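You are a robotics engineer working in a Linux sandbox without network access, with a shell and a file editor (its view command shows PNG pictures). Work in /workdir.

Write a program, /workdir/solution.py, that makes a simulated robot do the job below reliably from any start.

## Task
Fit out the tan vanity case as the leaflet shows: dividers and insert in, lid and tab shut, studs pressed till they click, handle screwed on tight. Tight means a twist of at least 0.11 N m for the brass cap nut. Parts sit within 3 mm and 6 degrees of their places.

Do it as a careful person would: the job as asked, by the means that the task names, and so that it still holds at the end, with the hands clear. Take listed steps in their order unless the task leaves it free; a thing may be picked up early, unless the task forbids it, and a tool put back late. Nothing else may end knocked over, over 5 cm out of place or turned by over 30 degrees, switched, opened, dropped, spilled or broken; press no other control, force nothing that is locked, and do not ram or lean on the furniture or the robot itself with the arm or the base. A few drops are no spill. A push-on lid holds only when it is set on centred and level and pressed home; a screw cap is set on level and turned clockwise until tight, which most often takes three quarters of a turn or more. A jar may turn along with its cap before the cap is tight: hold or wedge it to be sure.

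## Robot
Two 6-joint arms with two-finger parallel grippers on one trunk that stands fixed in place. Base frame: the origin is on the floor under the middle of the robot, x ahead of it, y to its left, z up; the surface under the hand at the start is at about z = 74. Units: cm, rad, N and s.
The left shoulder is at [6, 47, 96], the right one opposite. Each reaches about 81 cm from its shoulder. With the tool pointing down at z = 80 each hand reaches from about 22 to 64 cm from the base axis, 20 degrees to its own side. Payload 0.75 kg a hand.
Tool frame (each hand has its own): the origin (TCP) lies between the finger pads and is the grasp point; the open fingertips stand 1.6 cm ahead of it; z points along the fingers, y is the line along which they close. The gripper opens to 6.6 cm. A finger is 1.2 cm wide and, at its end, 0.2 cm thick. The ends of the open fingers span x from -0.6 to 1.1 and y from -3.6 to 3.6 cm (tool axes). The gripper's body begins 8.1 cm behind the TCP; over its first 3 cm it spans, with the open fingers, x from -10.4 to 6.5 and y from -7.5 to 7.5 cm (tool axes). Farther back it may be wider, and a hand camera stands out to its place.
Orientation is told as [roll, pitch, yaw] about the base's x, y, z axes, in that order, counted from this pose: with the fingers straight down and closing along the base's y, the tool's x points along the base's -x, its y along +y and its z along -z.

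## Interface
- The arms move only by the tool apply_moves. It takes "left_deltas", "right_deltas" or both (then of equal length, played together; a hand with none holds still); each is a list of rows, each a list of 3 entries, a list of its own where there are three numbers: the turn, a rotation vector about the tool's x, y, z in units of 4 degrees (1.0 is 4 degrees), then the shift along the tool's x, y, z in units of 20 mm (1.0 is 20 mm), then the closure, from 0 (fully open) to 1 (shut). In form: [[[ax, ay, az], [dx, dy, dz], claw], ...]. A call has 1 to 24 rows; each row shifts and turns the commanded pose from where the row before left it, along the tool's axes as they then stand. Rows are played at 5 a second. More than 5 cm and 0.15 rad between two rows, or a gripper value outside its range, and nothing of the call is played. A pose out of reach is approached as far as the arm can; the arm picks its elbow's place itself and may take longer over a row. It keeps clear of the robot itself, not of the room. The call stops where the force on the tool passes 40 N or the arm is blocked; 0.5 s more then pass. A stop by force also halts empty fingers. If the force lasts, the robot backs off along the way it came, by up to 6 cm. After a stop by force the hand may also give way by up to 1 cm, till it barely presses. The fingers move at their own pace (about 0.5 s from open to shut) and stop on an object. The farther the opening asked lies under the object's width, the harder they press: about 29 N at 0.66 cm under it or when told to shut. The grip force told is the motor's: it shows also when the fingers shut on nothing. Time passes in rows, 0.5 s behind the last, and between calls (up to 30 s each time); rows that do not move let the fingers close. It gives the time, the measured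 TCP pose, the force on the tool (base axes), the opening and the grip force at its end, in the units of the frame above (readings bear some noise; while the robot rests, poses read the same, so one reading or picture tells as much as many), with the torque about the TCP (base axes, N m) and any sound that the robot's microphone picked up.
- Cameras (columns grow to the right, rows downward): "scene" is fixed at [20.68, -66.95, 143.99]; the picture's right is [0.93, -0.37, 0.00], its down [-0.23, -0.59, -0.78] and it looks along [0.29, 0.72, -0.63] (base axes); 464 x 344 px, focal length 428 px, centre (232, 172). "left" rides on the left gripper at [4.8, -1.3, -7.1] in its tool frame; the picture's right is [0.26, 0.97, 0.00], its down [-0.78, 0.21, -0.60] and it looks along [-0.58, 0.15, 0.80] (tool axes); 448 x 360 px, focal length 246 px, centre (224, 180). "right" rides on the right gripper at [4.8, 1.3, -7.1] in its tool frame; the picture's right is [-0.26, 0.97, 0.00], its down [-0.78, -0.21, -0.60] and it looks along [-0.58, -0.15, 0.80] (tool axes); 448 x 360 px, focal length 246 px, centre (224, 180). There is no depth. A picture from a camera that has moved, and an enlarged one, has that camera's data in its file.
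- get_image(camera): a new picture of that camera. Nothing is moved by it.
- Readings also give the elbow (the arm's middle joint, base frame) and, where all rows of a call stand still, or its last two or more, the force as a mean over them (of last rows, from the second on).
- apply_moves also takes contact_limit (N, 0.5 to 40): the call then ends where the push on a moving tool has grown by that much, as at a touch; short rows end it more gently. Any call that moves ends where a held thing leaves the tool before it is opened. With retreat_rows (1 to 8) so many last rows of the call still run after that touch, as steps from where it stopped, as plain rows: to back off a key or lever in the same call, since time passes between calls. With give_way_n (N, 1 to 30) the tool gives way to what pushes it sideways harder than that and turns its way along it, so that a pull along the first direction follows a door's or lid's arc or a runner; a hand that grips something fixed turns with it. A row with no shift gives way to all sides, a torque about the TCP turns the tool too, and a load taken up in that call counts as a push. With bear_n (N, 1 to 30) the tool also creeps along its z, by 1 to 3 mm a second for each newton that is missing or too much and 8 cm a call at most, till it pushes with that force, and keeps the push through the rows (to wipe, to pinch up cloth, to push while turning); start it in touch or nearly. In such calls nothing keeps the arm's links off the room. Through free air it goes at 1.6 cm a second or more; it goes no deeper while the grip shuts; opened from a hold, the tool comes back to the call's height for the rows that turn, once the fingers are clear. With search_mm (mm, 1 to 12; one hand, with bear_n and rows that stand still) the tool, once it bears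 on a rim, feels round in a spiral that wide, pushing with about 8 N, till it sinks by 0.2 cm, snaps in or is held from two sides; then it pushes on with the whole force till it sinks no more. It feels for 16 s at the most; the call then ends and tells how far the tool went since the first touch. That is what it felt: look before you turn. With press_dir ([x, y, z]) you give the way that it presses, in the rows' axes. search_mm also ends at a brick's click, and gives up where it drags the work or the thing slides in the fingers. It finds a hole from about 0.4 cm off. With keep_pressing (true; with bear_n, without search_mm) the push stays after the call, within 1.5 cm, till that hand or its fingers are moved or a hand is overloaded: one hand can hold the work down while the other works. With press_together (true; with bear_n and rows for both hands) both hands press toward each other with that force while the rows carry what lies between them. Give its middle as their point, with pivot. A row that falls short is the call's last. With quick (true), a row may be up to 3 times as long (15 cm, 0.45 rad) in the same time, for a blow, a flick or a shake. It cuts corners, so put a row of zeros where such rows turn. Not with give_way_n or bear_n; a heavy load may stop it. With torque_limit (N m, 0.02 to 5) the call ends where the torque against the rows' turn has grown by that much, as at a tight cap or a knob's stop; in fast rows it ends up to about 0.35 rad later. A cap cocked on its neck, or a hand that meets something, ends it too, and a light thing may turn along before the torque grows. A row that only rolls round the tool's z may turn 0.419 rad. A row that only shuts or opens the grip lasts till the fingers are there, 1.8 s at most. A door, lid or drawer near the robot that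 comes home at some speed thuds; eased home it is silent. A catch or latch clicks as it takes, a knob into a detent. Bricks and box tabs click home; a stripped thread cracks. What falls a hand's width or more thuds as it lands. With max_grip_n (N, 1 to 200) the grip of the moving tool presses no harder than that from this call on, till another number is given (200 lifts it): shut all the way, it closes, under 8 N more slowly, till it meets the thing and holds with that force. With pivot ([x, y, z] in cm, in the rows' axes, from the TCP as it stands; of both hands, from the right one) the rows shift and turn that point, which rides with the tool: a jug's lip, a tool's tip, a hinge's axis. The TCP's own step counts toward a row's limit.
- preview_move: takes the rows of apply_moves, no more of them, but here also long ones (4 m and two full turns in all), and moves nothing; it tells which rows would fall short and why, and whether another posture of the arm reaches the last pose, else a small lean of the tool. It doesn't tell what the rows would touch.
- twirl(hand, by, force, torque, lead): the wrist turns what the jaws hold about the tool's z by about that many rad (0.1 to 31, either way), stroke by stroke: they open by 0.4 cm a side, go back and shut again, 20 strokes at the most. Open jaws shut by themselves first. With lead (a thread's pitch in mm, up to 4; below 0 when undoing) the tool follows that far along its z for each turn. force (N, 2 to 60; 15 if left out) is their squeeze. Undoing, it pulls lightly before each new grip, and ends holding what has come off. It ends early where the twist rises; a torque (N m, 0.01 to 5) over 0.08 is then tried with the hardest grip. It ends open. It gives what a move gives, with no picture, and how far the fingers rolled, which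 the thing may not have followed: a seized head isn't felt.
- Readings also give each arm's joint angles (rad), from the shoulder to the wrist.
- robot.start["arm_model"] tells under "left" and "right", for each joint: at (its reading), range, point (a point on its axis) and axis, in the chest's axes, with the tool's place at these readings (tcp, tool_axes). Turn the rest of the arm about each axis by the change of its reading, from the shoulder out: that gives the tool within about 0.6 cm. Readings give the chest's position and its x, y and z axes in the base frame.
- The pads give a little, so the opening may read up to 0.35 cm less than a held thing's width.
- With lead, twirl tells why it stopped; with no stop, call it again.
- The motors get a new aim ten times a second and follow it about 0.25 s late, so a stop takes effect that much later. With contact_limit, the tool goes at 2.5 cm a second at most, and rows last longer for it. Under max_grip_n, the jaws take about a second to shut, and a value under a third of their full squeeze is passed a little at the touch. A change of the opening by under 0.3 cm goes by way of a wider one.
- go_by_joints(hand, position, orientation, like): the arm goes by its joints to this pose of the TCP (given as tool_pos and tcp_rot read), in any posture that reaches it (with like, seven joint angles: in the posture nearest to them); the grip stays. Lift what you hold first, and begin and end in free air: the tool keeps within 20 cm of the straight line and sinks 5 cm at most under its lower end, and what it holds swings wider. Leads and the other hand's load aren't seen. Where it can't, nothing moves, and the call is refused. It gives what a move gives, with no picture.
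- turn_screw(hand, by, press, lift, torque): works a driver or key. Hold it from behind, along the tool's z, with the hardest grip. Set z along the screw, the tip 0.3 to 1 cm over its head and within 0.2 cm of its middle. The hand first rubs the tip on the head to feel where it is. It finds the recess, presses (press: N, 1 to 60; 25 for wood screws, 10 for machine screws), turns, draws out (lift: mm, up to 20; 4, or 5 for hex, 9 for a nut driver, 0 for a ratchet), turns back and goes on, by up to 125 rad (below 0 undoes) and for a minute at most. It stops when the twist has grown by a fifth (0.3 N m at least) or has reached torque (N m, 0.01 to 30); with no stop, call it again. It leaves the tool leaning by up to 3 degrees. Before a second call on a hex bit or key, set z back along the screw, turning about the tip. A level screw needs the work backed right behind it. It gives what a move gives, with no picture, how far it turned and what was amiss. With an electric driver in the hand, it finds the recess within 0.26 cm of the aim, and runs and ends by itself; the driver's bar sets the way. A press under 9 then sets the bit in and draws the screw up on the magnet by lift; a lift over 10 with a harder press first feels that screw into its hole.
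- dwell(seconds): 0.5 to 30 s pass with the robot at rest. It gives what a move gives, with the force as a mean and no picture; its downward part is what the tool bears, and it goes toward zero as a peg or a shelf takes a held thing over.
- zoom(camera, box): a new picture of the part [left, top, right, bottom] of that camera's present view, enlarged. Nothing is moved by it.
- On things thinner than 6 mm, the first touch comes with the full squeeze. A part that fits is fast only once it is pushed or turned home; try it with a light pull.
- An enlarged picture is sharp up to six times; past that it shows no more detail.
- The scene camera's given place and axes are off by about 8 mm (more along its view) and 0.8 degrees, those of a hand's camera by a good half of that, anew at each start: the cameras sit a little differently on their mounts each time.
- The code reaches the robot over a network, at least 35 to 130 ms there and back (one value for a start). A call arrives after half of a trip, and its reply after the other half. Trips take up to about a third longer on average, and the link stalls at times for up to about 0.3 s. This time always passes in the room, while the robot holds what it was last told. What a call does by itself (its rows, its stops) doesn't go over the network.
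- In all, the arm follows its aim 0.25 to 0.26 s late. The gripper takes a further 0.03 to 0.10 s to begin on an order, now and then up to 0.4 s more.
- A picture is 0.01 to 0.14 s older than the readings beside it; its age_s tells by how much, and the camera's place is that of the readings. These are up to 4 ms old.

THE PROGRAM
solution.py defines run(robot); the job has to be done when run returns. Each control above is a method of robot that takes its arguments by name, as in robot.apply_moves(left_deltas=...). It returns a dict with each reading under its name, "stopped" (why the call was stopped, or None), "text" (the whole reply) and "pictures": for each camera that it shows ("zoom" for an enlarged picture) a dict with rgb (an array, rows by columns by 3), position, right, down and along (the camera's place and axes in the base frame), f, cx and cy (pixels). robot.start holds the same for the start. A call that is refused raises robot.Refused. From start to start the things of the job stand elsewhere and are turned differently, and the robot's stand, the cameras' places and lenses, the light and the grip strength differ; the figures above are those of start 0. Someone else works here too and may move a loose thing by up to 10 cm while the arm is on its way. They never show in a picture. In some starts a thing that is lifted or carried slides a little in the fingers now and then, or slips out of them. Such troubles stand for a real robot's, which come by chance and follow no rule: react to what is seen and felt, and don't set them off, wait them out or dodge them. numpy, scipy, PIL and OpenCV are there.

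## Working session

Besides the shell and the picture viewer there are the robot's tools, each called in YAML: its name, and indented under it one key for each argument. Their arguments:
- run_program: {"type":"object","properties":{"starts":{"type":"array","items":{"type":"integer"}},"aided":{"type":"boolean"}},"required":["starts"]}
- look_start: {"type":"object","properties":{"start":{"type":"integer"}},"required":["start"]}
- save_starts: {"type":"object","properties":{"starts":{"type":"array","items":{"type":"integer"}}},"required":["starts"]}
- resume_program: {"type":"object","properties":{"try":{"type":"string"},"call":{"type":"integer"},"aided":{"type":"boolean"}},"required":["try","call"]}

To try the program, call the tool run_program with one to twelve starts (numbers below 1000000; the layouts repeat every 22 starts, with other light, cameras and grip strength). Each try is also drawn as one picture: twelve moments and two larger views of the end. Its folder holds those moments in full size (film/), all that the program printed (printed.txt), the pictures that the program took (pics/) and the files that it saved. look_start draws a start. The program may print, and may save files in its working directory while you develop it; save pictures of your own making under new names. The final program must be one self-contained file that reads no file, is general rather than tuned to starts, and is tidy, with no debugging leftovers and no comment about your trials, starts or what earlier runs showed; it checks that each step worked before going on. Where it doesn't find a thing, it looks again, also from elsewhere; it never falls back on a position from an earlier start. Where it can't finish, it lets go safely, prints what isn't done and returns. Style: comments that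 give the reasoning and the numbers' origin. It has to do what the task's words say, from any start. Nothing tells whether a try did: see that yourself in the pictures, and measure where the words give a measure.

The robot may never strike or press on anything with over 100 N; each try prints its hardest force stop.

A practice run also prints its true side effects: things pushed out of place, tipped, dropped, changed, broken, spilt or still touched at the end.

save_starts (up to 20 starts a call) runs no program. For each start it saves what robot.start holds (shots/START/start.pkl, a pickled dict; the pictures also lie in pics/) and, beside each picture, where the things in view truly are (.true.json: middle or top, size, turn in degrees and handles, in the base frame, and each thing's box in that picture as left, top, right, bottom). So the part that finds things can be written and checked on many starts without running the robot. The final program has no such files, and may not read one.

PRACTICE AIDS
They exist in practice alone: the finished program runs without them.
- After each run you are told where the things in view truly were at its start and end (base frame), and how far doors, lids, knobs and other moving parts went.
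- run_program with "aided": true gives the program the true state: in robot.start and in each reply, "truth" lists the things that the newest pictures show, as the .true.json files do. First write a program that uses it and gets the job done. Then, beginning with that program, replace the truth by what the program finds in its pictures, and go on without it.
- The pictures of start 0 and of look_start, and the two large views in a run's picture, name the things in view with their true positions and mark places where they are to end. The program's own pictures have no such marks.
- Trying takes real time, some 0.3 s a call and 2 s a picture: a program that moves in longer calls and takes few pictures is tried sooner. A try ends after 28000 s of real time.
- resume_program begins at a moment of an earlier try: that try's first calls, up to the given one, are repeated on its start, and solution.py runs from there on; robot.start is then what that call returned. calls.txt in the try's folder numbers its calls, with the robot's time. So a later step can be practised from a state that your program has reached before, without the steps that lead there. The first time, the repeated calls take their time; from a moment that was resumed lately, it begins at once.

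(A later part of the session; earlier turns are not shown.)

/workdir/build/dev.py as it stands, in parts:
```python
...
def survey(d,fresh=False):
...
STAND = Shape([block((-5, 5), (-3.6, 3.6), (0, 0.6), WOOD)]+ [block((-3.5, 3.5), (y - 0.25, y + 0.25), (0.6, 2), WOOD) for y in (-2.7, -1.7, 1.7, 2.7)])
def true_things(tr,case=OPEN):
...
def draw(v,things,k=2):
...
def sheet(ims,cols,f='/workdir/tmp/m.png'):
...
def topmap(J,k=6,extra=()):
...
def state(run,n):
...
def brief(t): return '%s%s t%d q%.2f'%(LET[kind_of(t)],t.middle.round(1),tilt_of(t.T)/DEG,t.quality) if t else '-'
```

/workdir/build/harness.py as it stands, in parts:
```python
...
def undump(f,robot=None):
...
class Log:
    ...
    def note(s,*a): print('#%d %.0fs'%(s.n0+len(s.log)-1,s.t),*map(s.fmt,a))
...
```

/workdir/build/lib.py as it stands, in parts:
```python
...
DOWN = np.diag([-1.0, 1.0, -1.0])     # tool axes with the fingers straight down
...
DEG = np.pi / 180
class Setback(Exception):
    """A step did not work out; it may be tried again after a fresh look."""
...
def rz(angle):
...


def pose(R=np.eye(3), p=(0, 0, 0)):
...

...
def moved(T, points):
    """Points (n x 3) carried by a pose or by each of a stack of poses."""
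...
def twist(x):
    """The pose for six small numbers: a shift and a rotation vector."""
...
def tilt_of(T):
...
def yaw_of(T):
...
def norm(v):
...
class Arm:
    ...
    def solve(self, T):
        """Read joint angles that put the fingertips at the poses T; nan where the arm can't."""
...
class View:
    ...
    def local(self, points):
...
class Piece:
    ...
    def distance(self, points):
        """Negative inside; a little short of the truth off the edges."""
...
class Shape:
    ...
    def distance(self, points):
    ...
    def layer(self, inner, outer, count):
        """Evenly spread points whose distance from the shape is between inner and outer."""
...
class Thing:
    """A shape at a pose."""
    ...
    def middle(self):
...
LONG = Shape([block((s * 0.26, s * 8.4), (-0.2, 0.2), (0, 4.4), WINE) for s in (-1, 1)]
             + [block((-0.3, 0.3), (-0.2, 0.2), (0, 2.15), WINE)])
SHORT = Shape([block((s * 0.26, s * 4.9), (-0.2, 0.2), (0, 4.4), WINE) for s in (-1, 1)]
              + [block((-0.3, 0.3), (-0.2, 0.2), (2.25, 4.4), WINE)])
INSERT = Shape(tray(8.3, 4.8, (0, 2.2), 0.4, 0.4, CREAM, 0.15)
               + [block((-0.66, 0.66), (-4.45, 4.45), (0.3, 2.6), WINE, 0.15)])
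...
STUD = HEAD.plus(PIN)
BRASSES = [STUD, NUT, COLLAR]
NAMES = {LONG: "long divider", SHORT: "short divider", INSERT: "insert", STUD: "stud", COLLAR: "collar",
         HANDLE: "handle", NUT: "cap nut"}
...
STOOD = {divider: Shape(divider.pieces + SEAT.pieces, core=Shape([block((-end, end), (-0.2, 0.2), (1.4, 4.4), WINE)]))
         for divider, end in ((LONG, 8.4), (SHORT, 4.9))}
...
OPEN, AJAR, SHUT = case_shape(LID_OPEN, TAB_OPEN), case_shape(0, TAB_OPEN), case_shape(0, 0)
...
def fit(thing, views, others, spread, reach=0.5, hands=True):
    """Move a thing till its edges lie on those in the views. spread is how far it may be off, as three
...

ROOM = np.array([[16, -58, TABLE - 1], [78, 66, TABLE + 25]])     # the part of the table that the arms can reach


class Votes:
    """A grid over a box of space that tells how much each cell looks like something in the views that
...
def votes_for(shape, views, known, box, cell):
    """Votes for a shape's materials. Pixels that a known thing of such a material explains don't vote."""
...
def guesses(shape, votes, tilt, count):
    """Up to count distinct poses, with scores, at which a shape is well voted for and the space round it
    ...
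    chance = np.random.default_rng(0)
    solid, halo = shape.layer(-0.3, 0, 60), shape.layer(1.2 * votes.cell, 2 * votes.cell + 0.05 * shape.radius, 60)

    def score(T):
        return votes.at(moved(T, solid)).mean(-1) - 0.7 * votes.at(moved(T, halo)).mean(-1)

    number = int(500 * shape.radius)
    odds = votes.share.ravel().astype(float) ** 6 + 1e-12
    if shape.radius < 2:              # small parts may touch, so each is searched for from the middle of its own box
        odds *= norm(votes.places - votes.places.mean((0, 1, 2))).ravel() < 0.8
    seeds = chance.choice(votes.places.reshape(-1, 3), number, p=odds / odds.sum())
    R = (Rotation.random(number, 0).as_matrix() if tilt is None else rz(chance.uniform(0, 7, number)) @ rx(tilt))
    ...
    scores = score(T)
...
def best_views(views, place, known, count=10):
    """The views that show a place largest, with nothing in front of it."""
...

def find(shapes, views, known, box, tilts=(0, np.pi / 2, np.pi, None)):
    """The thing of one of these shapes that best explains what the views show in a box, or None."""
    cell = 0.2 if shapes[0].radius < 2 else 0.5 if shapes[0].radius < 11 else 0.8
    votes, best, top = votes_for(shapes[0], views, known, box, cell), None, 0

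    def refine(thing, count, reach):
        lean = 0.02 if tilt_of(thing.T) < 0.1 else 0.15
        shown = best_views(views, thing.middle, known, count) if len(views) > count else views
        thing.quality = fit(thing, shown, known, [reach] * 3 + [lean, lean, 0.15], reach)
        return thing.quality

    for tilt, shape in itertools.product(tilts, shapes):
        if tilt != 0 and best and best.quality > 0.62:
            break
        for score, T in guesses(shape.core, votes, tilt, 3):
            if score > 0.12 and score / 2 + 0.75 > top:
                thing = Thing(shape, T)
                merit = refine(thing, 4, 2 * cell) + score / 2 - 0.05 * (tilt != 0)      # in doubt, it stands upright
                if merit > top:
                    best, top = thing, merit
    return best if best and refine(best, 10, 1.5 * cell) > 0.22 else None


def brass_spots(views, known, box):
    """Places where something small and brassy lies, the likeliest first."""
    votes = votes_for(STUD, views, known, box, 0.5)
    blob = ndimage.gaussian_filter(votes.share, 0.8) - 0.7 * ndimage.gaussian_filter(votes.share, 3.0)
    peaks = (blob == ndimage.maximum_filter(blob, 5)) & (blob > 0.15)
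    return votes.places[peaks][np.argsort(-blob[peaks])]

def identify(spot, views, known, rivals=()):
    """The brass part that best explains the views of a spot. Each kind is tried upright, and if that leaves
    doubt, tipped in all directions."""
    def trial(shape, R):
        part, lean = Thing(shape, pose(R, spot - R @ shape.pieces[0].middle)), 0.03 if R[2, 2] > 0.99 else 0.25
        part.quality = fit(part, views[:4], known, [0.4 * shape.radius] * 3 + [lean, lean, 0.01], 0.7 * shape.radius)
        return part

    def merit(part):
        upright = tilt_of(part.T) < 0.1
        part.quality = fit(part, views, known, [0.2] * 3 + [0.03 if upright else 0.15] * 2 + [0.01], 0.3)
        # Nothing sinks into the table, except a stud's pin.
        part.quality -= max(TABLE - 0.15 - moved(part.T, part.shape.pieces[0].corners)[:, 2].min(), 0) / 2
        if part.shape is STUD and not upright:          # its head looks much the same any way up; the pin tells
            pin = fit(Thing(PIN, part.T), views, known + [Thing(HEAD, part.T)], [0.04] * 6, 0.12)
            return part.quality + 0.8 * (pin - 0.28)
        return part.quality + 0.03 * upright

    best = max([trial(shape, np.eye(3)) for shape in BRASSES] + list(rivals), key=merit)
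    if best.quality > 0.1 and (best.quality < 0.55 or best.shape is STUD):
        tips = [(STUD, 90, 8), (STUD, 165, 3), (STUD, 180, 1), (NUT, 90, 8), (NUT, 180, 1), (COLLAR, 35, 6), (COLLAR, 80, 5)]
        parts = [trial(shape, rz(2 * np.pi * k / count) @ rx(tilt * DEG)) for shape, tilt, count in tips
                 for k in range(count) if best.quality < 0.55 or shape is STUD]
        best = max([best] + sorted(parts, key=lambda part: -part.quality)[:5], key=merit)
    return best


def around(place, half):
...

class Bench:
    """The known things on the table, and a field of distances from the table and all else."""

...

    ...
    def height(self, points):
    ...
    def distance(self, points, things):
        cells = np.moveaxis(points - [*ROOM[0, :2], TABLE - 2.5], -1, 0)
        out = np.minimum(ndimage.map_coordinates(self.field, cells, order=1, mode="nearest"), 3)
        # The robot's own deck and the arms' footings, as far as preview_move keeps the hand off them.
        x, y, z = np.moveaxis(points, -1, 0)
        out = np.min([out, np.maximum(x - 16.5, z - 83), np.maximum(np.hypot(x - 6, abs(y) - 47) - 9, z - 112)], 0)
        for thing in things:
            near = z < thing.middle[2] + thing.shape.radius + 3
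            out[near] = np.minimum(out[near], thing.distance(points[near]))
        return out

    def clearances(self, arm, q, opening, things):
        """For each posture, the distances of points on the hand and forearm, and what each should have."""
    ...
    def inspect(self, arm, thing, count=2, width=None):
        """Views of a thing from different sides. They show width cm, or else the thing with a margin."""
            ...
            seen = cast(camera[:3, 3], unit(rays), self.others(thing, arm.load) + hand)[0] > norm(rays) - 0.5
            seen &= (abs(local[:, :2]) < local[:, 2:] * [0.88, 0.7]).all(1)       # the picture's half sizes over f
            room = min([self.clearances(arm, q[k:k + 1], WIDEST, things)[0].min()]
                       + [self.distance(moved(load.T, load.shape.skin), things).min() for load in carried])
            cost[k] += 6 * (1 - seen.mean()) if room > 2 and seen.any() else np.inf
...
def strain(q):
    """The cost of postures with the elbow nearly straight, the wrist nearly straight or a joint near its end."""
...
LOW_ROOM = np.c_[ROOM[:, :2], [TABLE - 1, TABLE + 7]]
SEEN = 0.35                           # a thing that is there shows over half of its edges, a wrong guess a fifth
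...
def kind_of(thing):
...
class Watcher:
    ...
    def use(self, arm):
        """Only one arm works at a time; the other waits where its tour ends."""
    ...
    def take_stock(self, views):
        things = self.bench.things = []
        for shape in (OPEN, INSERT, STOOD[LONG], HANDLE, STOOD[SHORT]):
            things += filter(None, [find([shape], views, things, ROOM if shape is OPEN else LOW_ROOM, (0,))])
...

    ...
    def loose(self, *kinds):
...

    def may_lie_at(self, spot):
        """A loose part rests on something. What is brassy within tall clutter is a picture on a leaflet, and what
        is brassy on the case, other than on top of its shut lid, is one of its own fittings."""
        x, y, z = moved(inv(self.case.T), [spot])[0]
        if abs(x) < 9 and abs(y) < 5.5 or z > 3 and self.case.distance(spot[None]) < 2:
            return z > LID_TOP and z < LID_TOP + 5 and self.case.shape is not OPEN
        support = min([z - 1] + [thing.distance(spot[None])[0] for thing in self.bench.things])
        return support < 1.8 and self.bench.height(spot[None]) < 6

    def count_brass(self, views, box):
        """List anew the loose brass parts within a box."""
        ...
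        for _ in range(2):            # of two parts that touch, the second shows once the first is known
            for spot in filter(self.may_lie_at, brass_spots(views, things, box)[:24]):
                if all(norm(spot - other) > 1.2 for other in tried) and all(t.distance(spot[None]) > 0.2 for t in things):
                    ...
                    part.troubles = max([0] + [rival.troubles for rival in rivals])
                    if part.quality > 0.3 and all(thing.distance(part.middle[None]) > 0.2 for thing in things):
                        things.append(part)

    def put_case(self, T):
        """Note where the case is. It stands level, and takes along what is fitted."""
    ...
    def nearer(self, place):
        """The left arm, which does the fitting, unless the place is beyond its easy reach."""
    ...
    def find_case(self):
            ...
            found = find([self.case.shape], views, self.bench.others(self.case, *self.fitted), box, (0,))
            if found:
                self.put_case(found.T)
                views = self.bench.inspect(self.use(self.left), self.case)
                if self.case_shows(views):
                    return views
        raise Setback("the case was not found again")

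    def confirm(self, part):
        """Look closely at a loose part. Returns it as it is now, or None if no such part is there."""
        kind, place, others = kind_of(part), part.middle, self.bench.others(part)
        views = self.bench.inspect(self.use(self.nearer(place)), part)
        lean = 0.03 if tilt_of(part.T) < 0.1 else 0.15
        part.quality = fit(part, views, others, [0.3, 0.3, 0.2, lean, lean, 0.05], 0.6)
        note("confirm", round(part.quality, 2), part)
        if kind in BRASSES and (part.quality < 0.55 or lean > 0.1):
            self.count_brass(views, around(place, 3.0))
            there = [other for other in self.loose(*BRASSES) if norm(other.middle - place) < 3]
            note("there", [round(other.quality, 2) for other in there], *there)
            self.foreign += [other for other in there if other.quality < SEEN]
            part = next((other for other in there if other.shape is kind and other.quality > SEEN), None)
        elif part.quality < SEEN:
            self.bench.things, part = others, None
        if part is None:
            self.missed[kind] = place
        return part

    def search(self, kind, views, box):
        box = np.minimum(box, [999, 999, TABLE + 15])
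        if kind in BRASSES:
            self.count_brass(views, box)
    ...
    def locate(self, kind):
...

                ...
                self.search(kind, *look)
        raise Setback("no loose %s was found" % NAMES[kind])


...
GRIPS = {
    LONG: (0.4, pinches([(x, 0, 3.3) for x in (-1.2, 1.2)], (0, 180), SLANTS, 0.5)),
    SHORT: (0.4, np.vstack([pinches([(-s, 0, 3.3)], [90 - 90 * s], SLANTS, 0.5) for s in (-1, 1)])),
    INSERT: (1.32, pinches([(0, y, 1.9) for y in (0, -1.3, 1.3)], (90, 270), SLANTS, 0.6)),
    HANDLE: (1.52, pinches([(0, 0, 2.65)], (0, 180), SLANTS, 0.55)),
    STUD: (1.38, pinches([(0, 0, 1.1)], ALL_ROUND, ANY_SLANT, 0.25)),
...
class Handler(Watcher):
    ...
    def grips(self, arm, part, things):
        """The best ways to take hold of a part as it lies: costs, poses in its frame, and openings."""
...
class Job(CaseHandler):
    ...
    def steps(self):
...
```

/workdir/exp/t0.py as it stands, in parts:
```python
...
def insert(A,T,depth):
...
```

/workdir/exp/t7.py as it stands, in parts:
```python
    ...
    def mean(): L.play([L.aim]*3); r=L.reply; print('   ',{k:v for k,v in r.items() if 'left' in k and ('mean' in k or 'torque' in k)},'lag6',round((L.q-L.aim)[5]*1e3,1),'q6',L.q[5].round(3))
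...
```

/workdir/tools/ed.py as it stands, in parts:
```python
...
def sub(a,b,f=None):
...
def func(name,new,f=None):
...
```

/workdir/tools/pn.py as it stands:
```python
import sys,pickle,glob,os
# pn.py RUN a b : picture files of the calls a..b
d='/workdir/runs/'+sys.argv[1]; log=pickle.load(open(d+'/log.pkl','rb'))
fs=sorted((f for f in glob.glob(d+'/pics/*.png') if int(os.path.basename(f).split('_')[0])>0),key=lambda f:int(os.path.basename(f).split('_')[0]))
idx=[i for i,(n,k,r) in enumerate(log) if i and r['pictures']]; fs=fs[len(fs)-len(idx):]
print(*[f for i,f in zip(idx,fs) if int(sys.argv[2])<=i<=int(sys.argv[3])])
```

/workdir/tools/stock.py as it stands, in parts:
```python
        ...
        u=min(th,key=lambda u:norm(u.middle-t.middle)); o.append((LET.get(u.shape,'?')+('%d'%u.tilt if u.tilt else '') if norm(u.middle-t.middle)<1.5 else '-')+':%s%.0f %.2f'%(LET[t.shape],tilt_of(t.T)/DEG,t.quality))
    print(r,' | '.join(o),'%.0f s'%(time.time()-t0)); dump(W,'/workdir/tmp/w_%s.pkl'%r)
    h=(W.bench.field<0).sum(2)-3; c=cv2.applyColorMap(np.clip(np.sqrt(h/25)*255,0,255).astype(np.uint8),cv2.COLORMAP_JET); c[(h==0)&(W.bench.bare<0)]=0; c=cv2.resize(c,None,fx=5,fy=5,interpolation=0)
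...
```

```bash
cd /workdir; python - <<'E'
import sys; sys.path.insert(0,'/workdir/tools')
from ed import *
func('identify','''
def identify(spot, views, known, rivals=()):
    """The brass part that best explains the views of a spot. Each kind is tried upright, and if that leaves
    doubt, tipped in all directions. A stud's head looks much the same any way up. Only its pin tells, which
    takes about 15 pixels to the cm."""
    def trial(shape, R):
        part, lean = Thing(shape, pose(R, spot - R @ shape.pieces[0].middle)), 0.03 if R[2, 2] > 0.99 else 0.25
        part.quality = fit(part, views[:4], known, [0.4 * shape.radius] * 3 + [lean, lean, 0.01], 0.7 * shape.radius)
        return part

    def merit(part):
        upright = tilt_of(part.T) < 0.1
        part.quality = fit(part, views, known, [0.2] * 3 + [0.03 if upright else 0.15] * 2 + [0.01], 0.3)
        # Nothing sinks into the table, except a stud's pin.
        part.quality -= max(TABLE - 0.15 - moved(part.T, part.shape.pieces[0].corners)[:, 2].min(), 0) / 2
        if part.shape is STUD and sharp and not upright:
            pin = fit(Thing(PIN, part.T), views, known + [Thing(HEAD, part.T)], [0.04] * 6, 0.12)
            return part.quality + 0.8 * (pin - 0.28)    # of a pin that is there, 0.4 or more of the edges show
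        return part.quality + 0.03 * upright

    sharp = any(view.f > 15 * view.local(spot)[2] for view in views)
    best = max([trial(shape, np.eye(3)) for shape in BRASSES] + list(rivals), key=merit)
    parts = [trial(shape, rz(2 * np.pi * k / count) @ rx(tilt * DEG)) for shape, tilt, count in TIPPED
             for k in range(count) if 0.15 < best.quality < 0.55 or sharp and best.shape is shape is STUD]
    return max([best] + sorted(parts, key=lambda part: -part.quality)[:5], key=merit) if parts else best
''')
sub('''ROOM = np.array([[16, -58, TABLE - 1], [78, 66, TABLE + 25]])     # the part of the table that the arms can reach
''','''ROOM = np.array([[16, -58, TABLE - 1], [78, 66, TABLE + 25]])     # the part of the table that the arms can reach
# How brass parts may lie other than upright: their tilt, and in how many directions that is tried.
TIPPED = [(STUD, 90, 8), (STUD, 165, 3), (STUD, 180, 1), (NUT, 90, 8), (NUT, 180, 1), (COLLAR, 35, 6), (COLLAR, 80, 5)]
''')
sub('''    if shape.radius < 2:              # small parts may touch, so each is searched for from the middle of its own box
        odds *= norm(votes.places - votes.places.mean((0, 1, 2))).ravel() < 0.8
''','')
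sub("cell = 0.2 if shapes[0].radius < 2 else 0.5 if shapes[0].radius < 11 else 0.8","cell = 0.5 if shapes[0].radius < 11 else 0.8")
E
tools/mk; cd build; sed -i "s/print(r,' | '.join(o)/print(r,[(LET[kind_of(t)],round(float(t.quality),2),round(float(min(norm((u.middle-t.middle)[:2]) for u in th if u.shape is kind_of(t))),1)) for t in W.loose(LONG,SHORT,INSERT,HANDLE)],' | '.join(o)/" ../tools/stock.py; (K=0 python - <../tools/stock.py > ../tmp/b0 2>&1 &  K=1 python - <../tools/stock.py > ../tmp/b1 2>&1; wait); cat ../tmp/b0 ../tmp/b1 | tr -d "'(),"
```

```text
025_start0 [In 0.69 0.1 Lo 0.57 0.2 Ha 0.81 0.1 Sh 0.42 0.1] -:N86 0.50 | -:N89 0.42 | N:N0 0.92 | C:C1 0.59 | N87:N85 0.77 | C:C1 0.60 | S:S1 0.81 | S:S1 0.76 | S:S2 0.79 | S:S1 0.79 38 s
025_start2 [In 0.56 0.5 Lo 0.48 0.7 Ha 0.75 0.7 Sh 0.56 0.7] -:N88 0.39 | -:N1 0.38 | C:C1 0.62 | C:C2 0.62 | N:N2 0.87 | N:N2 0.83 | S:S1 0.76 | S:S1 0.63 | S:S2 0.67 | S90:S94 0.48 41 s
025_start7 [In 0.67 0.3 Lo 0.56 0.3 Ha 0.84 0.3 Sh 0.63 0.3] -:N83 0.46 | -:N84 0.40 | N:N1 0.85 | N:N2 0.84 | C:C1 0.57 | C38:C40 0.62 | S:S1 0.76 | S:S0 0.78 | S:S1 0.79 | S:S1 0.74 40 s
025_start9 [In 0.64 0.4 Lo 0.59 0.6 Ha 0.8 0.5 Sh 0.57 0.6] -:N1 0.31 | -:N1 0.37 | C:C2 0.69 | N:N1 0.81 | N:N2 0.86 | C:C1 0.56 | S:S0 0.73 | S:S1 0.77 | S:S2 0.72 | S:S1 0.74 27 s
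004_start3 [In 0.65 0.7 Lo 0.55 0.7 Ha 0.82 0.6 Sh 0.45 0.6] N:N0 0.90 | N:N0 0.87 | C:C1 0.57 | -:N87 0.41 | -:N89 0.39 | C:C1 0.63 | S:S1 0.75 | S:S1 0.77 | S:S1 0.74 | S:S1 0.77 27 s
031_start4 [In 0.68 0.6 Ha 0.84 0.5 Sh 0.36 5.2] C:C2 0.69 | N:N0 0.88 | -:N88 0.42 | N:N0 0.81 | -:S2 0.41 | C:C1 0.68 | S:S1 0.75 | S:S1 0.76 | S:S1 0.80 | S:S0 0.80 | -:N89 0.48 30 s
025_start1 [In 0.64 0.1 Lo 0.56 0.2 Ha 0.84 0.3 Sh 0.5 0.2] C:C2 0.68 | -:N2 0.40 | -:N84 0.49 | N:N1 0.82 | C:C2 0.61 | N87:N86 0.71 | S:S1 0.75 | S:S1 0.79 | S:S1 0.72 38 s
025_start6 [In 0.68 0.3 Lo 0.63 0.5 Ha 0.84 0.4 Sh 0.62 0.5] -:N87 0.49 | N:N1 0.85 | N:N1 0.87 | -:N87 0.49 | S:S1 0.83 | C:C1 0.60 | S:S0 0.78 | C:C0 0.63 | S:S1 0.82 | S:S2 0.80 | -:S152 0.39 | -:S156 0.42 | -:S113 0.38 | -:S115 0.37 59 s
025_start8 [In 0.73 0.8 Lo 0.63 0.9 Ha 0.83 0.8 Sh 0.6 0.9] -:N92 0.51 | N:N1 0.90 | -:N90 0.53 | N:N0 0.86 | C:C1 0.68 | C:C1 0.63 | S:S0 0.71 | S:S1 0.81 | S:S2 0.83 | S:S2 0.80 32 s
025_start10 [In 0.63 0.3 Lo 0.71 0.9 Ha 0.83 0.7 Sh 0.53 1.0] N:N1 0.86 | N:N0 0.82 | -:N88 0.49 | -:N88 0.51 | C:C1 0.67 | C:C1 0.66 | S:S1 0.79 | S:S1 0.80 | S:S1 0.75 | S:S0 0.76 26 s
004_start5 [In 0.65 0.4 Lo 0.48 0.4 Ha 0.79 0.4 Sh 0.52 0.4] C:C2 0.66 | C:C0 0.59 | N:N1 0.90 | -:N83 0.45 | N:N0 0.83 | -:N86 0.40 | S:S1 0.70 | S:S2 0.76 | S:S1 0.75 | S:S1 0.75 27 s
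031_start11 [In 0.65 0.3 Lo 0.57 0.1 Ha 0.76 0.3 Sh 0.62 0.2] -:N2 0.42 | -:N2 0.42 | C:C3 0.62 | N1:N1 0.80 | N:N1 0.83 | S1:S1 0.70 | S:S1 0.70 | S163:S5 0.73 | C:C0 0.63 | S1:S1 0.74 27 s
```

```bash
cd /workdir/build; python - <<'E'
from dev import *
arms,V,X,tr=survey('031_start4'); th=true_things(tr); print([(t.name,t.middle.round(1),round(yaw_of(t.T)/DEG)) for t in th if t.shape in (LONG,SHORT,OPEN,STAND)])
things=[]
for shape in (OPEN,INSERT): things+=[find([shape],V,things,ROOM if shape is OPEN else LOW_ROOM,(0,))]
votes=votes_for(STOOD[LONG],V,things,LOW_ROOM,.5)
for s,T in guesses(STOOD[LONG].core,votes,0,3):
    t=Thing(STOOD[LONG],T); print(s,T[:3,3],yaw_of(T)/DEG)
    for c,r in((4,1),(10,.75)):
        vs=best_views(V,t.middle,things,c); print(len(vs),[v.n for v in vs],fit(t,vs,things,[r]*3+[.02,.02,.15],r),t.T[:3,3],yaw_of(t.T)/DEG)
sheet([draw(v,things+[t],1) for v in vs[:6]],3)
W=undump('/workdir/tmp/w_025_start1.pkl'); arms,V,X,tr=survey('025_start1')
sp=brass_spots(V,W.bench.things,LOW_ROOM); print(sp[:10],[W.may_lie_at(s) for s in sp[:10]],W.bench.height(sp[:10]),W.bench.height(np.array([[64,13.7,75]])))
E
```

```text
[('vanity case', array([40.1,  2.1, 85.5]), 77), ('long divider', array([47.1, 23.4, 76.8]), -4), ('short divider', array([47.3, 18.4, 76.8]), 2), ('divider stand', array([46.9, 21.2, 75. ]), -4), ('vanity case', array([39.6,  7.7, 87.8]), 77), ('vanity case', array([40.1,  7.3, 88.5]), 77), ('vanity case', array([39.3,  7.2, 88.6]), 107), ('short divider', array([46.7, 19. , 76.8]), -4), ('vanity case', array([39.4,  7.3, 88.6]), 139), ('vanity case', array([40. ,  8. , 88.4]), 168), ('vanity case', array([40.4,  7.5, 85.5]), 169), ('vanity case', array([40.1,  8.2, 88.6]), 168), ('vanity case', array([40.3,  7.7, 89.6]), 168)]
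0.6180744 [29.74 17.62 72.51] 75.970151690076
4 [41, 49, 88, 66] 0.1007080155820291 [29.94 16.83 73.48] 77.13807458821738
10 [41, 49, 88, 66, 29, 69, 73, 71, 64, 85] 0.09236274033334398 [30.09 16.8  73.49] 77.36362338787013
0.6171507 [29.96 18.7  72.09] 75.78426372080443
4 [41, 49, 66, 88] 0.11592073044310991 [30.79 19.39 71.82] 76.11512056255518
10 [90, 51, 41, 49, 66, 88, 69, 29, 73, 64] 0.11425101757098602 [30.85 19.38 71.99] 76.40836582915252
[[52.5 12.5 79.5]
 [37.5 13.  78. ]
 [64.  14.  75. ]
 [51.5 12.5 76.5]
 [48.  12.5 78.5]
 [39.5 13.  79. ]
 [40.5 12.5 76.5]
 [44.  12.5 79. ]
 [26.  65.5 77. ]
 [45.5 12.5 79. ]] [np.False_, np.False_, array([False]), np.False_, np.False_, np.False_, np.False_, np.False_, np.False_, np.False_] [0.   0.   7.22 0.   0.   0.   0.   0.   0.   0.  ] [7.22]
```

View /workdir/tmp/m.png

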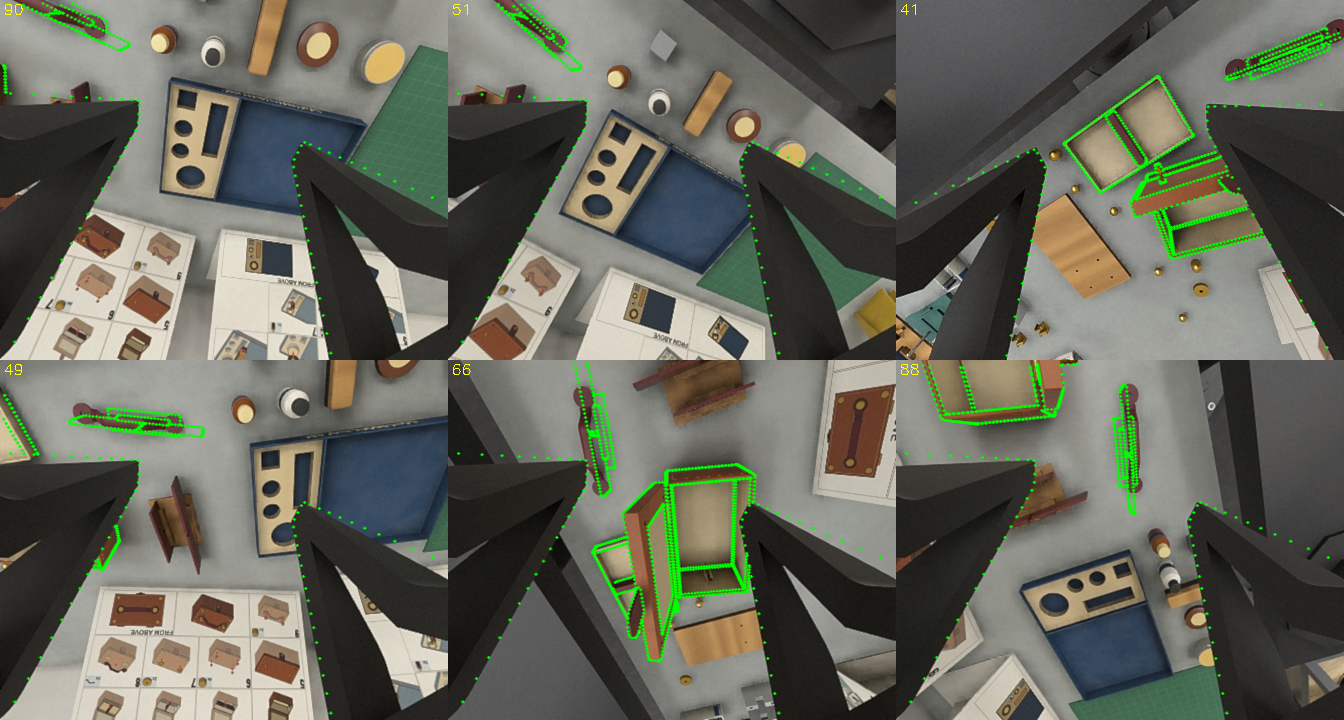

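```bash
cd /workdir; python - <<'E'
import sys; sys.path.insert(0,'/workdir/tools')
from ed import *
func('guesses','''
def guesses(shape, votes, tilt, tried):
    """Up to three distinct poses, with scores, at which a shape is well voted for and the space round it
    is not, away from the things already tried. It lies tipped by tilt about its length, or anyhow if that is None.
    The search is by evolution: the better of many random poses are kept and varied by ever smaller steps."""
    chance = np.random.default_rng(0)
    solid, halo = shape.layer(-0.3, 0, 60), shape.layer(1.2 * votes.cell, 2 * votes.cell + 0.05 * shape.radius, 60)

    def score(T):
        return votes.at(moved(T, solid)).mean(-1) - 0.7 * votes.at(moved(T, halo)).mean(-1)

    number, places = int(500 * shape.radius), votes.places.reshape(-1, 3)
    odds = votes.share.ravel().astype(float) ** 6 + 1e-12
    for thing in tried:
        odds[thing.distance(places, 1.5) < 1.5] = 0
    seeds = chance.choice(places, number, p=odds / odds.sum())
    R = Rotation.random(number, 0).as_matrix() if tilt is None else rz(chance.uniform(0, 7, number)) @ rx(tilt)
    T = pose(R, seeds) @ pose(p=-chance.choice(solid, number))
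    freedom = np.r_[1, 1, 1, np.array([tilt is None, tilt is None, 1]) * 1.5 / shape.radius] * votes.cell
    scores = score(T)
    for keep, step in zip(np.geomspace(number / 10, 12, 14).astype(int), np.geomspace(2, 0.15, 14)):
        T = T[np.argsort(-scores)[:keep], None]
        change = chance.normal(size=(keep, 12, 6)) * np.linspace(0, step, 12)[:, None] * freedom
        middle = pose(p=moved(T, [shape.middle])[..., 0, :])
        T = middle @ twist(change) @ inv(middle) @ T
        scores = score(T)
        T, scores = T[np.arange(keep), scores.argmax(1)], scores.max(1)
    found = []
    for k in np.argsort(-scores):
        if all(shape.distance(moved(inv(other) @ T[k], shape.corners)).max() > 1.5 * votes.cell for _, other in found):
            found.append((scores[k], T[k]))
    return found[:3]
''')
func('find','''
def find(shapes, views, known, box, tilts=(0, np.pi / 2, np.pi, None)):
    """The thing of one of these shapes that best explains what the views show in a box, or None."""
    cell = 0.5 if shapes[0].radius < 11 else 0.8
    votes, best, top, tried = votes_for(shapes[0], views, known, box, cell), None, 0, []

    def refine(thing, count, reach):
        lean = 0.02 if tilt_of(thing.T) < 0.1 else 0.15
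        shown = best_views(views, thing.middle, known, count) if len(views) > count else views
        thing.quality = fit(thing, shown, known, [reach] * 3 + [lean, lean, 0.15], reach)
        return thing.quality

    for _ in range(3):                # something else of its colour may draw all the first guesses
        before = tried[:]
        for tilt, shape in itertools.product(tilts, shapes):
            if tilt != 0 and best and best.quality > 0.62:
                break
            for score, T in guesses(shape.core, votes, tilt, before):
                tried.append(Thing(shape.core, T))
                if score > 0.12 and score / 2 + 0.75 > top:
                    thing = Thing(shape, T)
                    merit = refine(thing, 4, 2 * cell) + score / 2 - 0.05 * (tilt != 0)   # in doubt, it stands upright
                    if merit > top:
                        best, top = thing, merit
        if best and refine(best, 10, 1.5 * cell) > 0.4:
            break
    return best if best and best.quality > 0.25 else None
''')
sub("for shape in (OPEN, INSERT, STOOD[LONG], HANDLE, STOOD[SHORT]):","for shape in (OPEN, INSERT, HANDLE, STOOD[LONG], STOOD[SHORT]):")
func('may_lie_at','''
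    def may_lie_at(self, spot):
        """A loose part rests on something. What is brassy on the case, other than on top of its shut lid, is
        one of the case's own fittings."""
        x, y, z = moved(inv(self.case.T), [spot])[0]
        if abs(x) < 9 and abs(y) < 5.5 or z > 3 and self.case.distance(spot[None]) < 2:
            return LID_TOP < z < LID_TOP + 5 and self.case.shape is not OPEN
        return min([z - 1] + [thing.distance(spot[None])[0] for thing in self.bench.things]) < 1.8
''')
sub('''                    if part.quality > 0.3 and all(thing.distance(part.middle[None]) > 0.2 for thing in things):
''','''                    # Within tall clutter it may be a picture on a leaflet, so it must fit better.
                    least = 0.3 if self.bench.height(spot[None]) < 6 else 0.55
                    if part.quality > least and all(thing.distance(part.middle[None]) > 0.2 for thing in things):
''')
sub("for spot in filter(self.may_lie_at, brass_spots(views, things, box)[:24]):","for spot in list(filter(self.may_lie_at, brass_spots(views, things, box)))[:16]:")
E
tools/mk; cd build; (K=0 python - <../tools/stock.py > ../tmp/b0 2>&1 &  K=1 python - <../tools/stock.py > ../tmp/b1 2>&1; wait); cat ../tmp/b0 ../tmp/b1 | tr -d "'()," | sed 's/| [NCS]1\?:[NCS][0-3] 0.[5-9][0-9]/./g'
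```

```text
025_start0 [In 0.69 0.1 Ha 0.81 0.1 Lo 0.57 0.2 Sh 0.42 0.1] -:N85 0.50 | -:N89 0.43 . . | N87:N85 0.77 . . . . . 42 s
025_start2 [In 0.56 0.5 Ha 0.75 0.7 Lo 0.48 0.7 Sh 0.56 0.7] -:N94 0.41 | -:N1 0.37 . . . . . . . | S90:S94 0.48 40 s
025_start7 [In 0.67 0.3 Ha 0.84 0.3 Lo 0.56 0.3 Sh 0.63 0.3] -:N83 0.46 | -:N2 0.30 . . . | C38:C40 0.62 . . . . 40 s
025_start9 [In 0.64 0.4 Ha 0.8 0.5 Lo 0.58 0.6 Sh 0.57 0.6] -:N1 0.31 | -:N104 0.40 . . . . . . . . 34 s
004_start3 [In 0.65 0.7 Ha 0.82 0.6 Lo 0.55 0.7 Sh 0.45 0.6] N:N0 0.90 . . | -:N87 0.41 | -:N90 0.40 . . . . . 47 s
031_start4 [In 0.68 0.6 Ha 0.84 0.5 Lo 0.6 0.8 Sh 0.51 0.5] C:C2 0.69 . | -:S1 0.38 . | -:S2 0.41 . . . . . | -:N89 0.48 38 s
025_start1 [In 0.64 0.1 Ha 0.84 0.3 Lo 0.56 0.2 Sh 0.5 0.2] C:C2 0.68 | -:N2 0.40 | -:N84 0.49 . . | N87:N86 0.71 . . . . 44 s
025_start6 [In 0.68 0.3 Ha 0.84 0.4 Lo 0.63 0.5 Sh 0.62 0.5] -:N87 0.49 . . | -:N86 0.49 . . . . . . | -:S152 0.39 | -:S156 0.41 | -:S129 0.30 | -:S115 0.38 | -:S113 0.38 | -:C118 0.34 80 s
025_start8 [In 0.73 0.8 Ha 0.83 0.8 Lo 0.63 0.9 Sh 0.6 0.9] -:N92 0.51 . | -:N90 0.52 . . . . . . . 58 s
025_start10 [In 0.63 0.3 Ha 0.83 0.7 Lo 0.71 0.9 Sh 0.53 1.0] N:N1 0.86 . | -:N88 0.49 | -:N88 0.52 . . . . . . | -:C55 0.32 | -:S115 0.34 58 s
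004_start5 [In 0.65 0.4 Ha 0.79 0.4 Lo 0.48 0.4 Sh 0.52 0.4] C:C2 0.66 . . | -:N83 0.45 . | -:N86 0.41 . . . . 39 s
031_start11 [In 0.65 0.3 Ha 0.76 0.3 Lo 0.57 0.1 Sh 0.62 0.2] -:N2 0.42 | -:N93 0.45 . . . . . | S163:S5 0.73 . . 26 s
```

```bash
cd /workdir; python - <<'E'
import sys; sys.path.insert(0,'/workdir/tools')
from ed import *
sub("for spot in list(filter(self.may_lie_at, brass_spots(views, things, box)))[:16]:","for spot in [*filter(self.may_lie_at, brass_spots(views, things, box))][:16] + [p.middle for p in old]:")
func('confirm','''
    def confirm(self, part):
        """Look closely at a loose part. Returns it as it is now, or None if no such part is there."""
        kind, place, others = kind_of(part), part.middle, self.bench.others(part)
        part.troubles += 1            # counts against it if it has to be looked at again
        views = self.bench.inspect(self.use(self.nearer(place)), part)
        lean = 0.03 if tilt_of(part.T) < 0.1 else 0.15
        part.quality = fit(part, views, others, [0.3, 0.3, 0.2, lean, lean, 0.05], 0.6)
        note("confirm", round(part.quality, 2), part)
        if kind is STUD or kind in BRASSES and (part.quality < 0.55 or lean > 0.1):
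            self.count_brass(views, around(place, 3.0))
            there = sorted((other for other in self.loose(*BRASSES) if norm(other.middle - place) < 3),
                           key=lambda other: norm(other.middle - place))
            note("there", [round(other.quality, 2) for other in there], *there)
            self.foreign += [other for other in there if other.quality < SEEN + 0.02]
            part = next((other for other in there if other.shape is kind and other not in self.foreign), None)
        elif part.quality < SEEN:
            self.bench.things, part = others, None
        if part is None:
            self.missed[kind] = place
        return part
''')
sub('''        raise Setback("no loose %s was found" % NAMES[kind])''','''        self.foreign = []             # one of them may have been misjudged
        raise Setback("no loose %s was found" % NAMES[kind])''')
sub('''            if found:
                self.put_case(found.T)
''','''            if found:
                # Once shut it looks much the same from behind, but a shove doesn't turn it right round.
                behind = self.case.shape is not OPEN and found.T[:2, 0] @ self.case.T[:2, 0] < 0
                self.put_case(found.T @ pose(rz(np.pi * behind)))
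''')
sub('''            seen &= (abs(local[:, :2]) < local[:, 2:] * [0.88, 0.7]).all(1)       # the picture's half sizes over f
''','''            seen &= (abs(local[:, :2]) < local[:, 2:] * [0.88, 0.7]).all(1)       # the picture's half sizes over f
            seen &= from_robot(np.linspace(points, camera[:3, 3], 20)).min(0) > 1
''')
sub('''        out = np.minimum(ndimage.map_coordinates(self.field, cells, order=1, mode="nearest"), 3)
        # The robot's own deck and the arms' footings, as far as preview_move keeps the hand off them.
        x, y, z = np.moveaxis(points, -1, 0)
        out = np.min([out, np.maximum(x - 16.5, z - 83), np.maximum(np.hypot(x - 6, abs(y) - 47) - 9, z - 112)], 0)
        for thing in things:
            near = z < thing.middle[2] + thing.shape.radius + 3
''','''        out = np.minimum(ndimage.map_coordinates(self.field, cells, order=1, mode="nearest"), from_robot(points)).clip(max=3)
        for thing in things:
            near = points[..., 2] < thing.middle[2] + thing.shape.radius + 3
''')
sub('''class Bench:
''','''def from_robot(points):
    """Distances from the robot's own deck and the arms' footings, as far as preview_move keeps the hand off them."""
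    x, y, z = np.moveaxis(points, -1, 0)
    return np.minimum(np.maximum(x - 16.5, z - 83), np.maximum(np.hypot(x - 6, abs(y) - 47) - 9, z - 112))


class Bench:
''')
E
tools/mk; python tools/pn.py 031_start3 495 503; cd build; python - <<'E'
from dev import *
J=state('031_start11',333); J.__class__=Job
for p in J.loose(STUD): print(brief(p),p.troubles)
print(J.case.T[:3,3],yaw_of(J.case.T)/DEG)
cv2.imwrite('/workdir/tmp/m.png',topmap(J))
E
cd ..; tools/o 031_start11 325 345 | cut -c1-200
```

```text
/workdir/runs/031_start3/pics/543_left.png /workdir/runs/031_start3/pics/547_zoom.png /workdir/runs/031_start3/pics/549_zoom.png /workdir/runs/031_start3/pics/551_left.png
S[43.2 -6.9 74.7] t163 q0.69 1
[43.31 23.5  74.02] -93.30866721699546
#328 517s confirm 0.57 S[43.18 -6.9 74.69] y141.6 t164 (true [43.4 -6.9 74.8] y-13.0 t163)
#328 517s there [np.float64(0.58)] S[43.18 -6.9 74.69] y101.9 t165 (true [43.4 -6.9 74.8] y-13.0 t163)
#328 517s fetch inf False
stud 4: neither hand can take the stud
#333 532s confirm 0.59 S[43.18 -6.92 74.67] y143.4 t165 (true [43.4 -6.9 74.8] y-13.0 t163)
#333 532s there [np.float64(0.6)] S[43.18 -6.91 74.67] y99.6 t164 (true [43.4 -6.9 74.8] y-13.0 t163)
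#333 532s fetch inf False
stud 4: neither hand can take the stud
#333 532s FAILED stud 4
#334 538s ===== 11 collar 1 cpu 71
#338 546s confirm 0.64 C[52.39 36.31 74.4] y-149.6 t0 (true [52.6 36.4 74.3] y148.0 t0)
#338 546s fetch 0.13 0.00
#340 548s hover 0.68 [-0.23 0.06 0.13 -0.09 -0.03 -0.02] C[52.37 36.32 74.42] y-149.6 t0 (true [52.6 36.4 74.3] y148.0 t0)
#343 551s settle 1 [-0.08 -0.76 -0.11 0.01 0.01 0.02]
#344 552s grip 2.66
```

View /workdir/tmp/m.png

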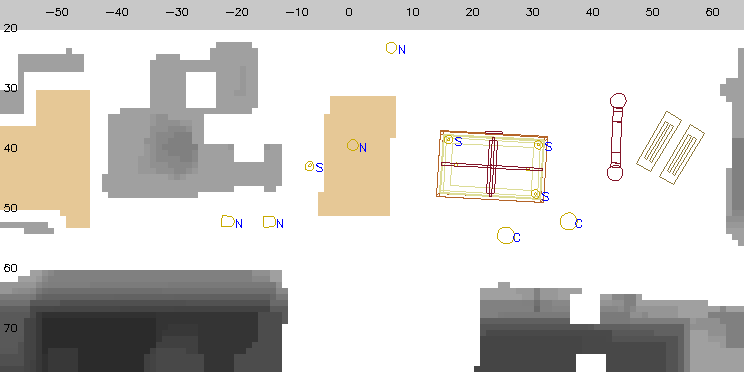

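```bash
cd /workdir/build; python - <<'E'
from dev import *
J=state('031_start11',333); J.__class__=Job; p=J.loose(STUD)[0]; A=J.right
c,G,o=J.grips(A,p,J.bench.others(p)); print(c,tilt_of(G@pose(DOWN))/DEG,o)
w,G=GRIPS[STUD]; G=G[((p.T@G)[:,2,2]<-.55)&(abs(p.T@G)[:,2,1]<.3)]; print(len(G),tilt_of(G@pose(DOWN))/DEG,tilt_of(p.T@G@pose(DOWN))/DEG)
q=A.solve(p.T@G); print(strain(q)); ok=np.isfinite(strain(q)); d,w=J.bench.clearances(A,q[ok],2.1,J.bench.others(p)); print(((d+.3)/(w+.3)).min(1),(p.T@G)[ok,2,3])
E
```

```text
[4.03 4.31 5.31] [150. 150. 150.] [2.08 3.18 2.08]
68 [115. 130. 140. 150. 140. 150. 115. 130. 140. 150. 140. 150. 130. 140. 150. 140. 150. 130. 140. 150. 130. 140. 150. 140. 150. 130. 140. 150. 140. 150. 115. 130. 140. 150. 140. 150. 115. 130. 140.
 150. 140. 150. 115. 130. 140. 150. 140. 150. 130. 140. 150. 130. 140. 150. 130. 140. 150. 130. 140. 150. 140. 150. 115. 130. 140. 150. 140. 150.] [48.69 33.69 23.69 13.69 56.31 46.31 51.24 36.56 26.93 17.68 54.63 44.8  43.57 34.36 25.66 49.84 40.45 51.91 42.68 33.78 51.91 42.68 33.78 49.84 40.45 43.57 34.36 25.66 54.63 44.8  51.24 36.56 26.93
 17.68 56.31 46.31 48.69 33.69 23.69 13.69 54.63 44.8  51.24 36.56 26.93 17.68 49.84 40.45 43.57 34.36 25.66 51.91 42.68 33.78 51.91 42.68 33.78 43.57 34.36 25.66 49.84 40.45 51.24 36.56 26.93 17.68
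 54.63 44.8 ]
[  inf  0.21  0.01  0.    0.    0.    0.    0.    0.    0.     inf   inf 12.37  1.06  0.34   inf   inf 14.4   8.51  0.84   inf   inf   inf 20.27  0.     inf   inf   inf  0.    0.     inf   inf   inf
   inf   inf  0.     inf  0.15  0.    0.     inf   inf  0.    0.    0.    0.     inf   inf 12.13  1.02  0.27   inf   inf   inf 13.79  8.27  0.74   inf   inf   inf 20.15  0.     inf   inf   inf   inf
  0.    0.  ]
[-0.61 -0.24  0.26 -0.6   0.61 -1.42 -0.98 -0.57 -0.03 -1.93 -0.92  0.23 -2.3  -1.73 -1.13 -1.06  0.01 -1.69 -0.01 -0.44 -0.35 -0.03  0.5  -1.14 -0.94 -0.19  0.35 -0.94 -0.01  0.23 -0.71 -0.27  0.01
 -0.08  0.01 -0.39  0.23] [74.28 74.26 74.25 74.35 74.32 74.34 74.29 74.27 74.25 74.31 74.29 74.27 74.34 74.31 74.28 74.33 74.3  74.35 74.32 74.32 74.28 74.26 74.25 74.34 74.29 74.27 74.25 74.31 74.29 74.27 74.34 74.31 74.28
 74.33 74.3  74.35 74.32]
```

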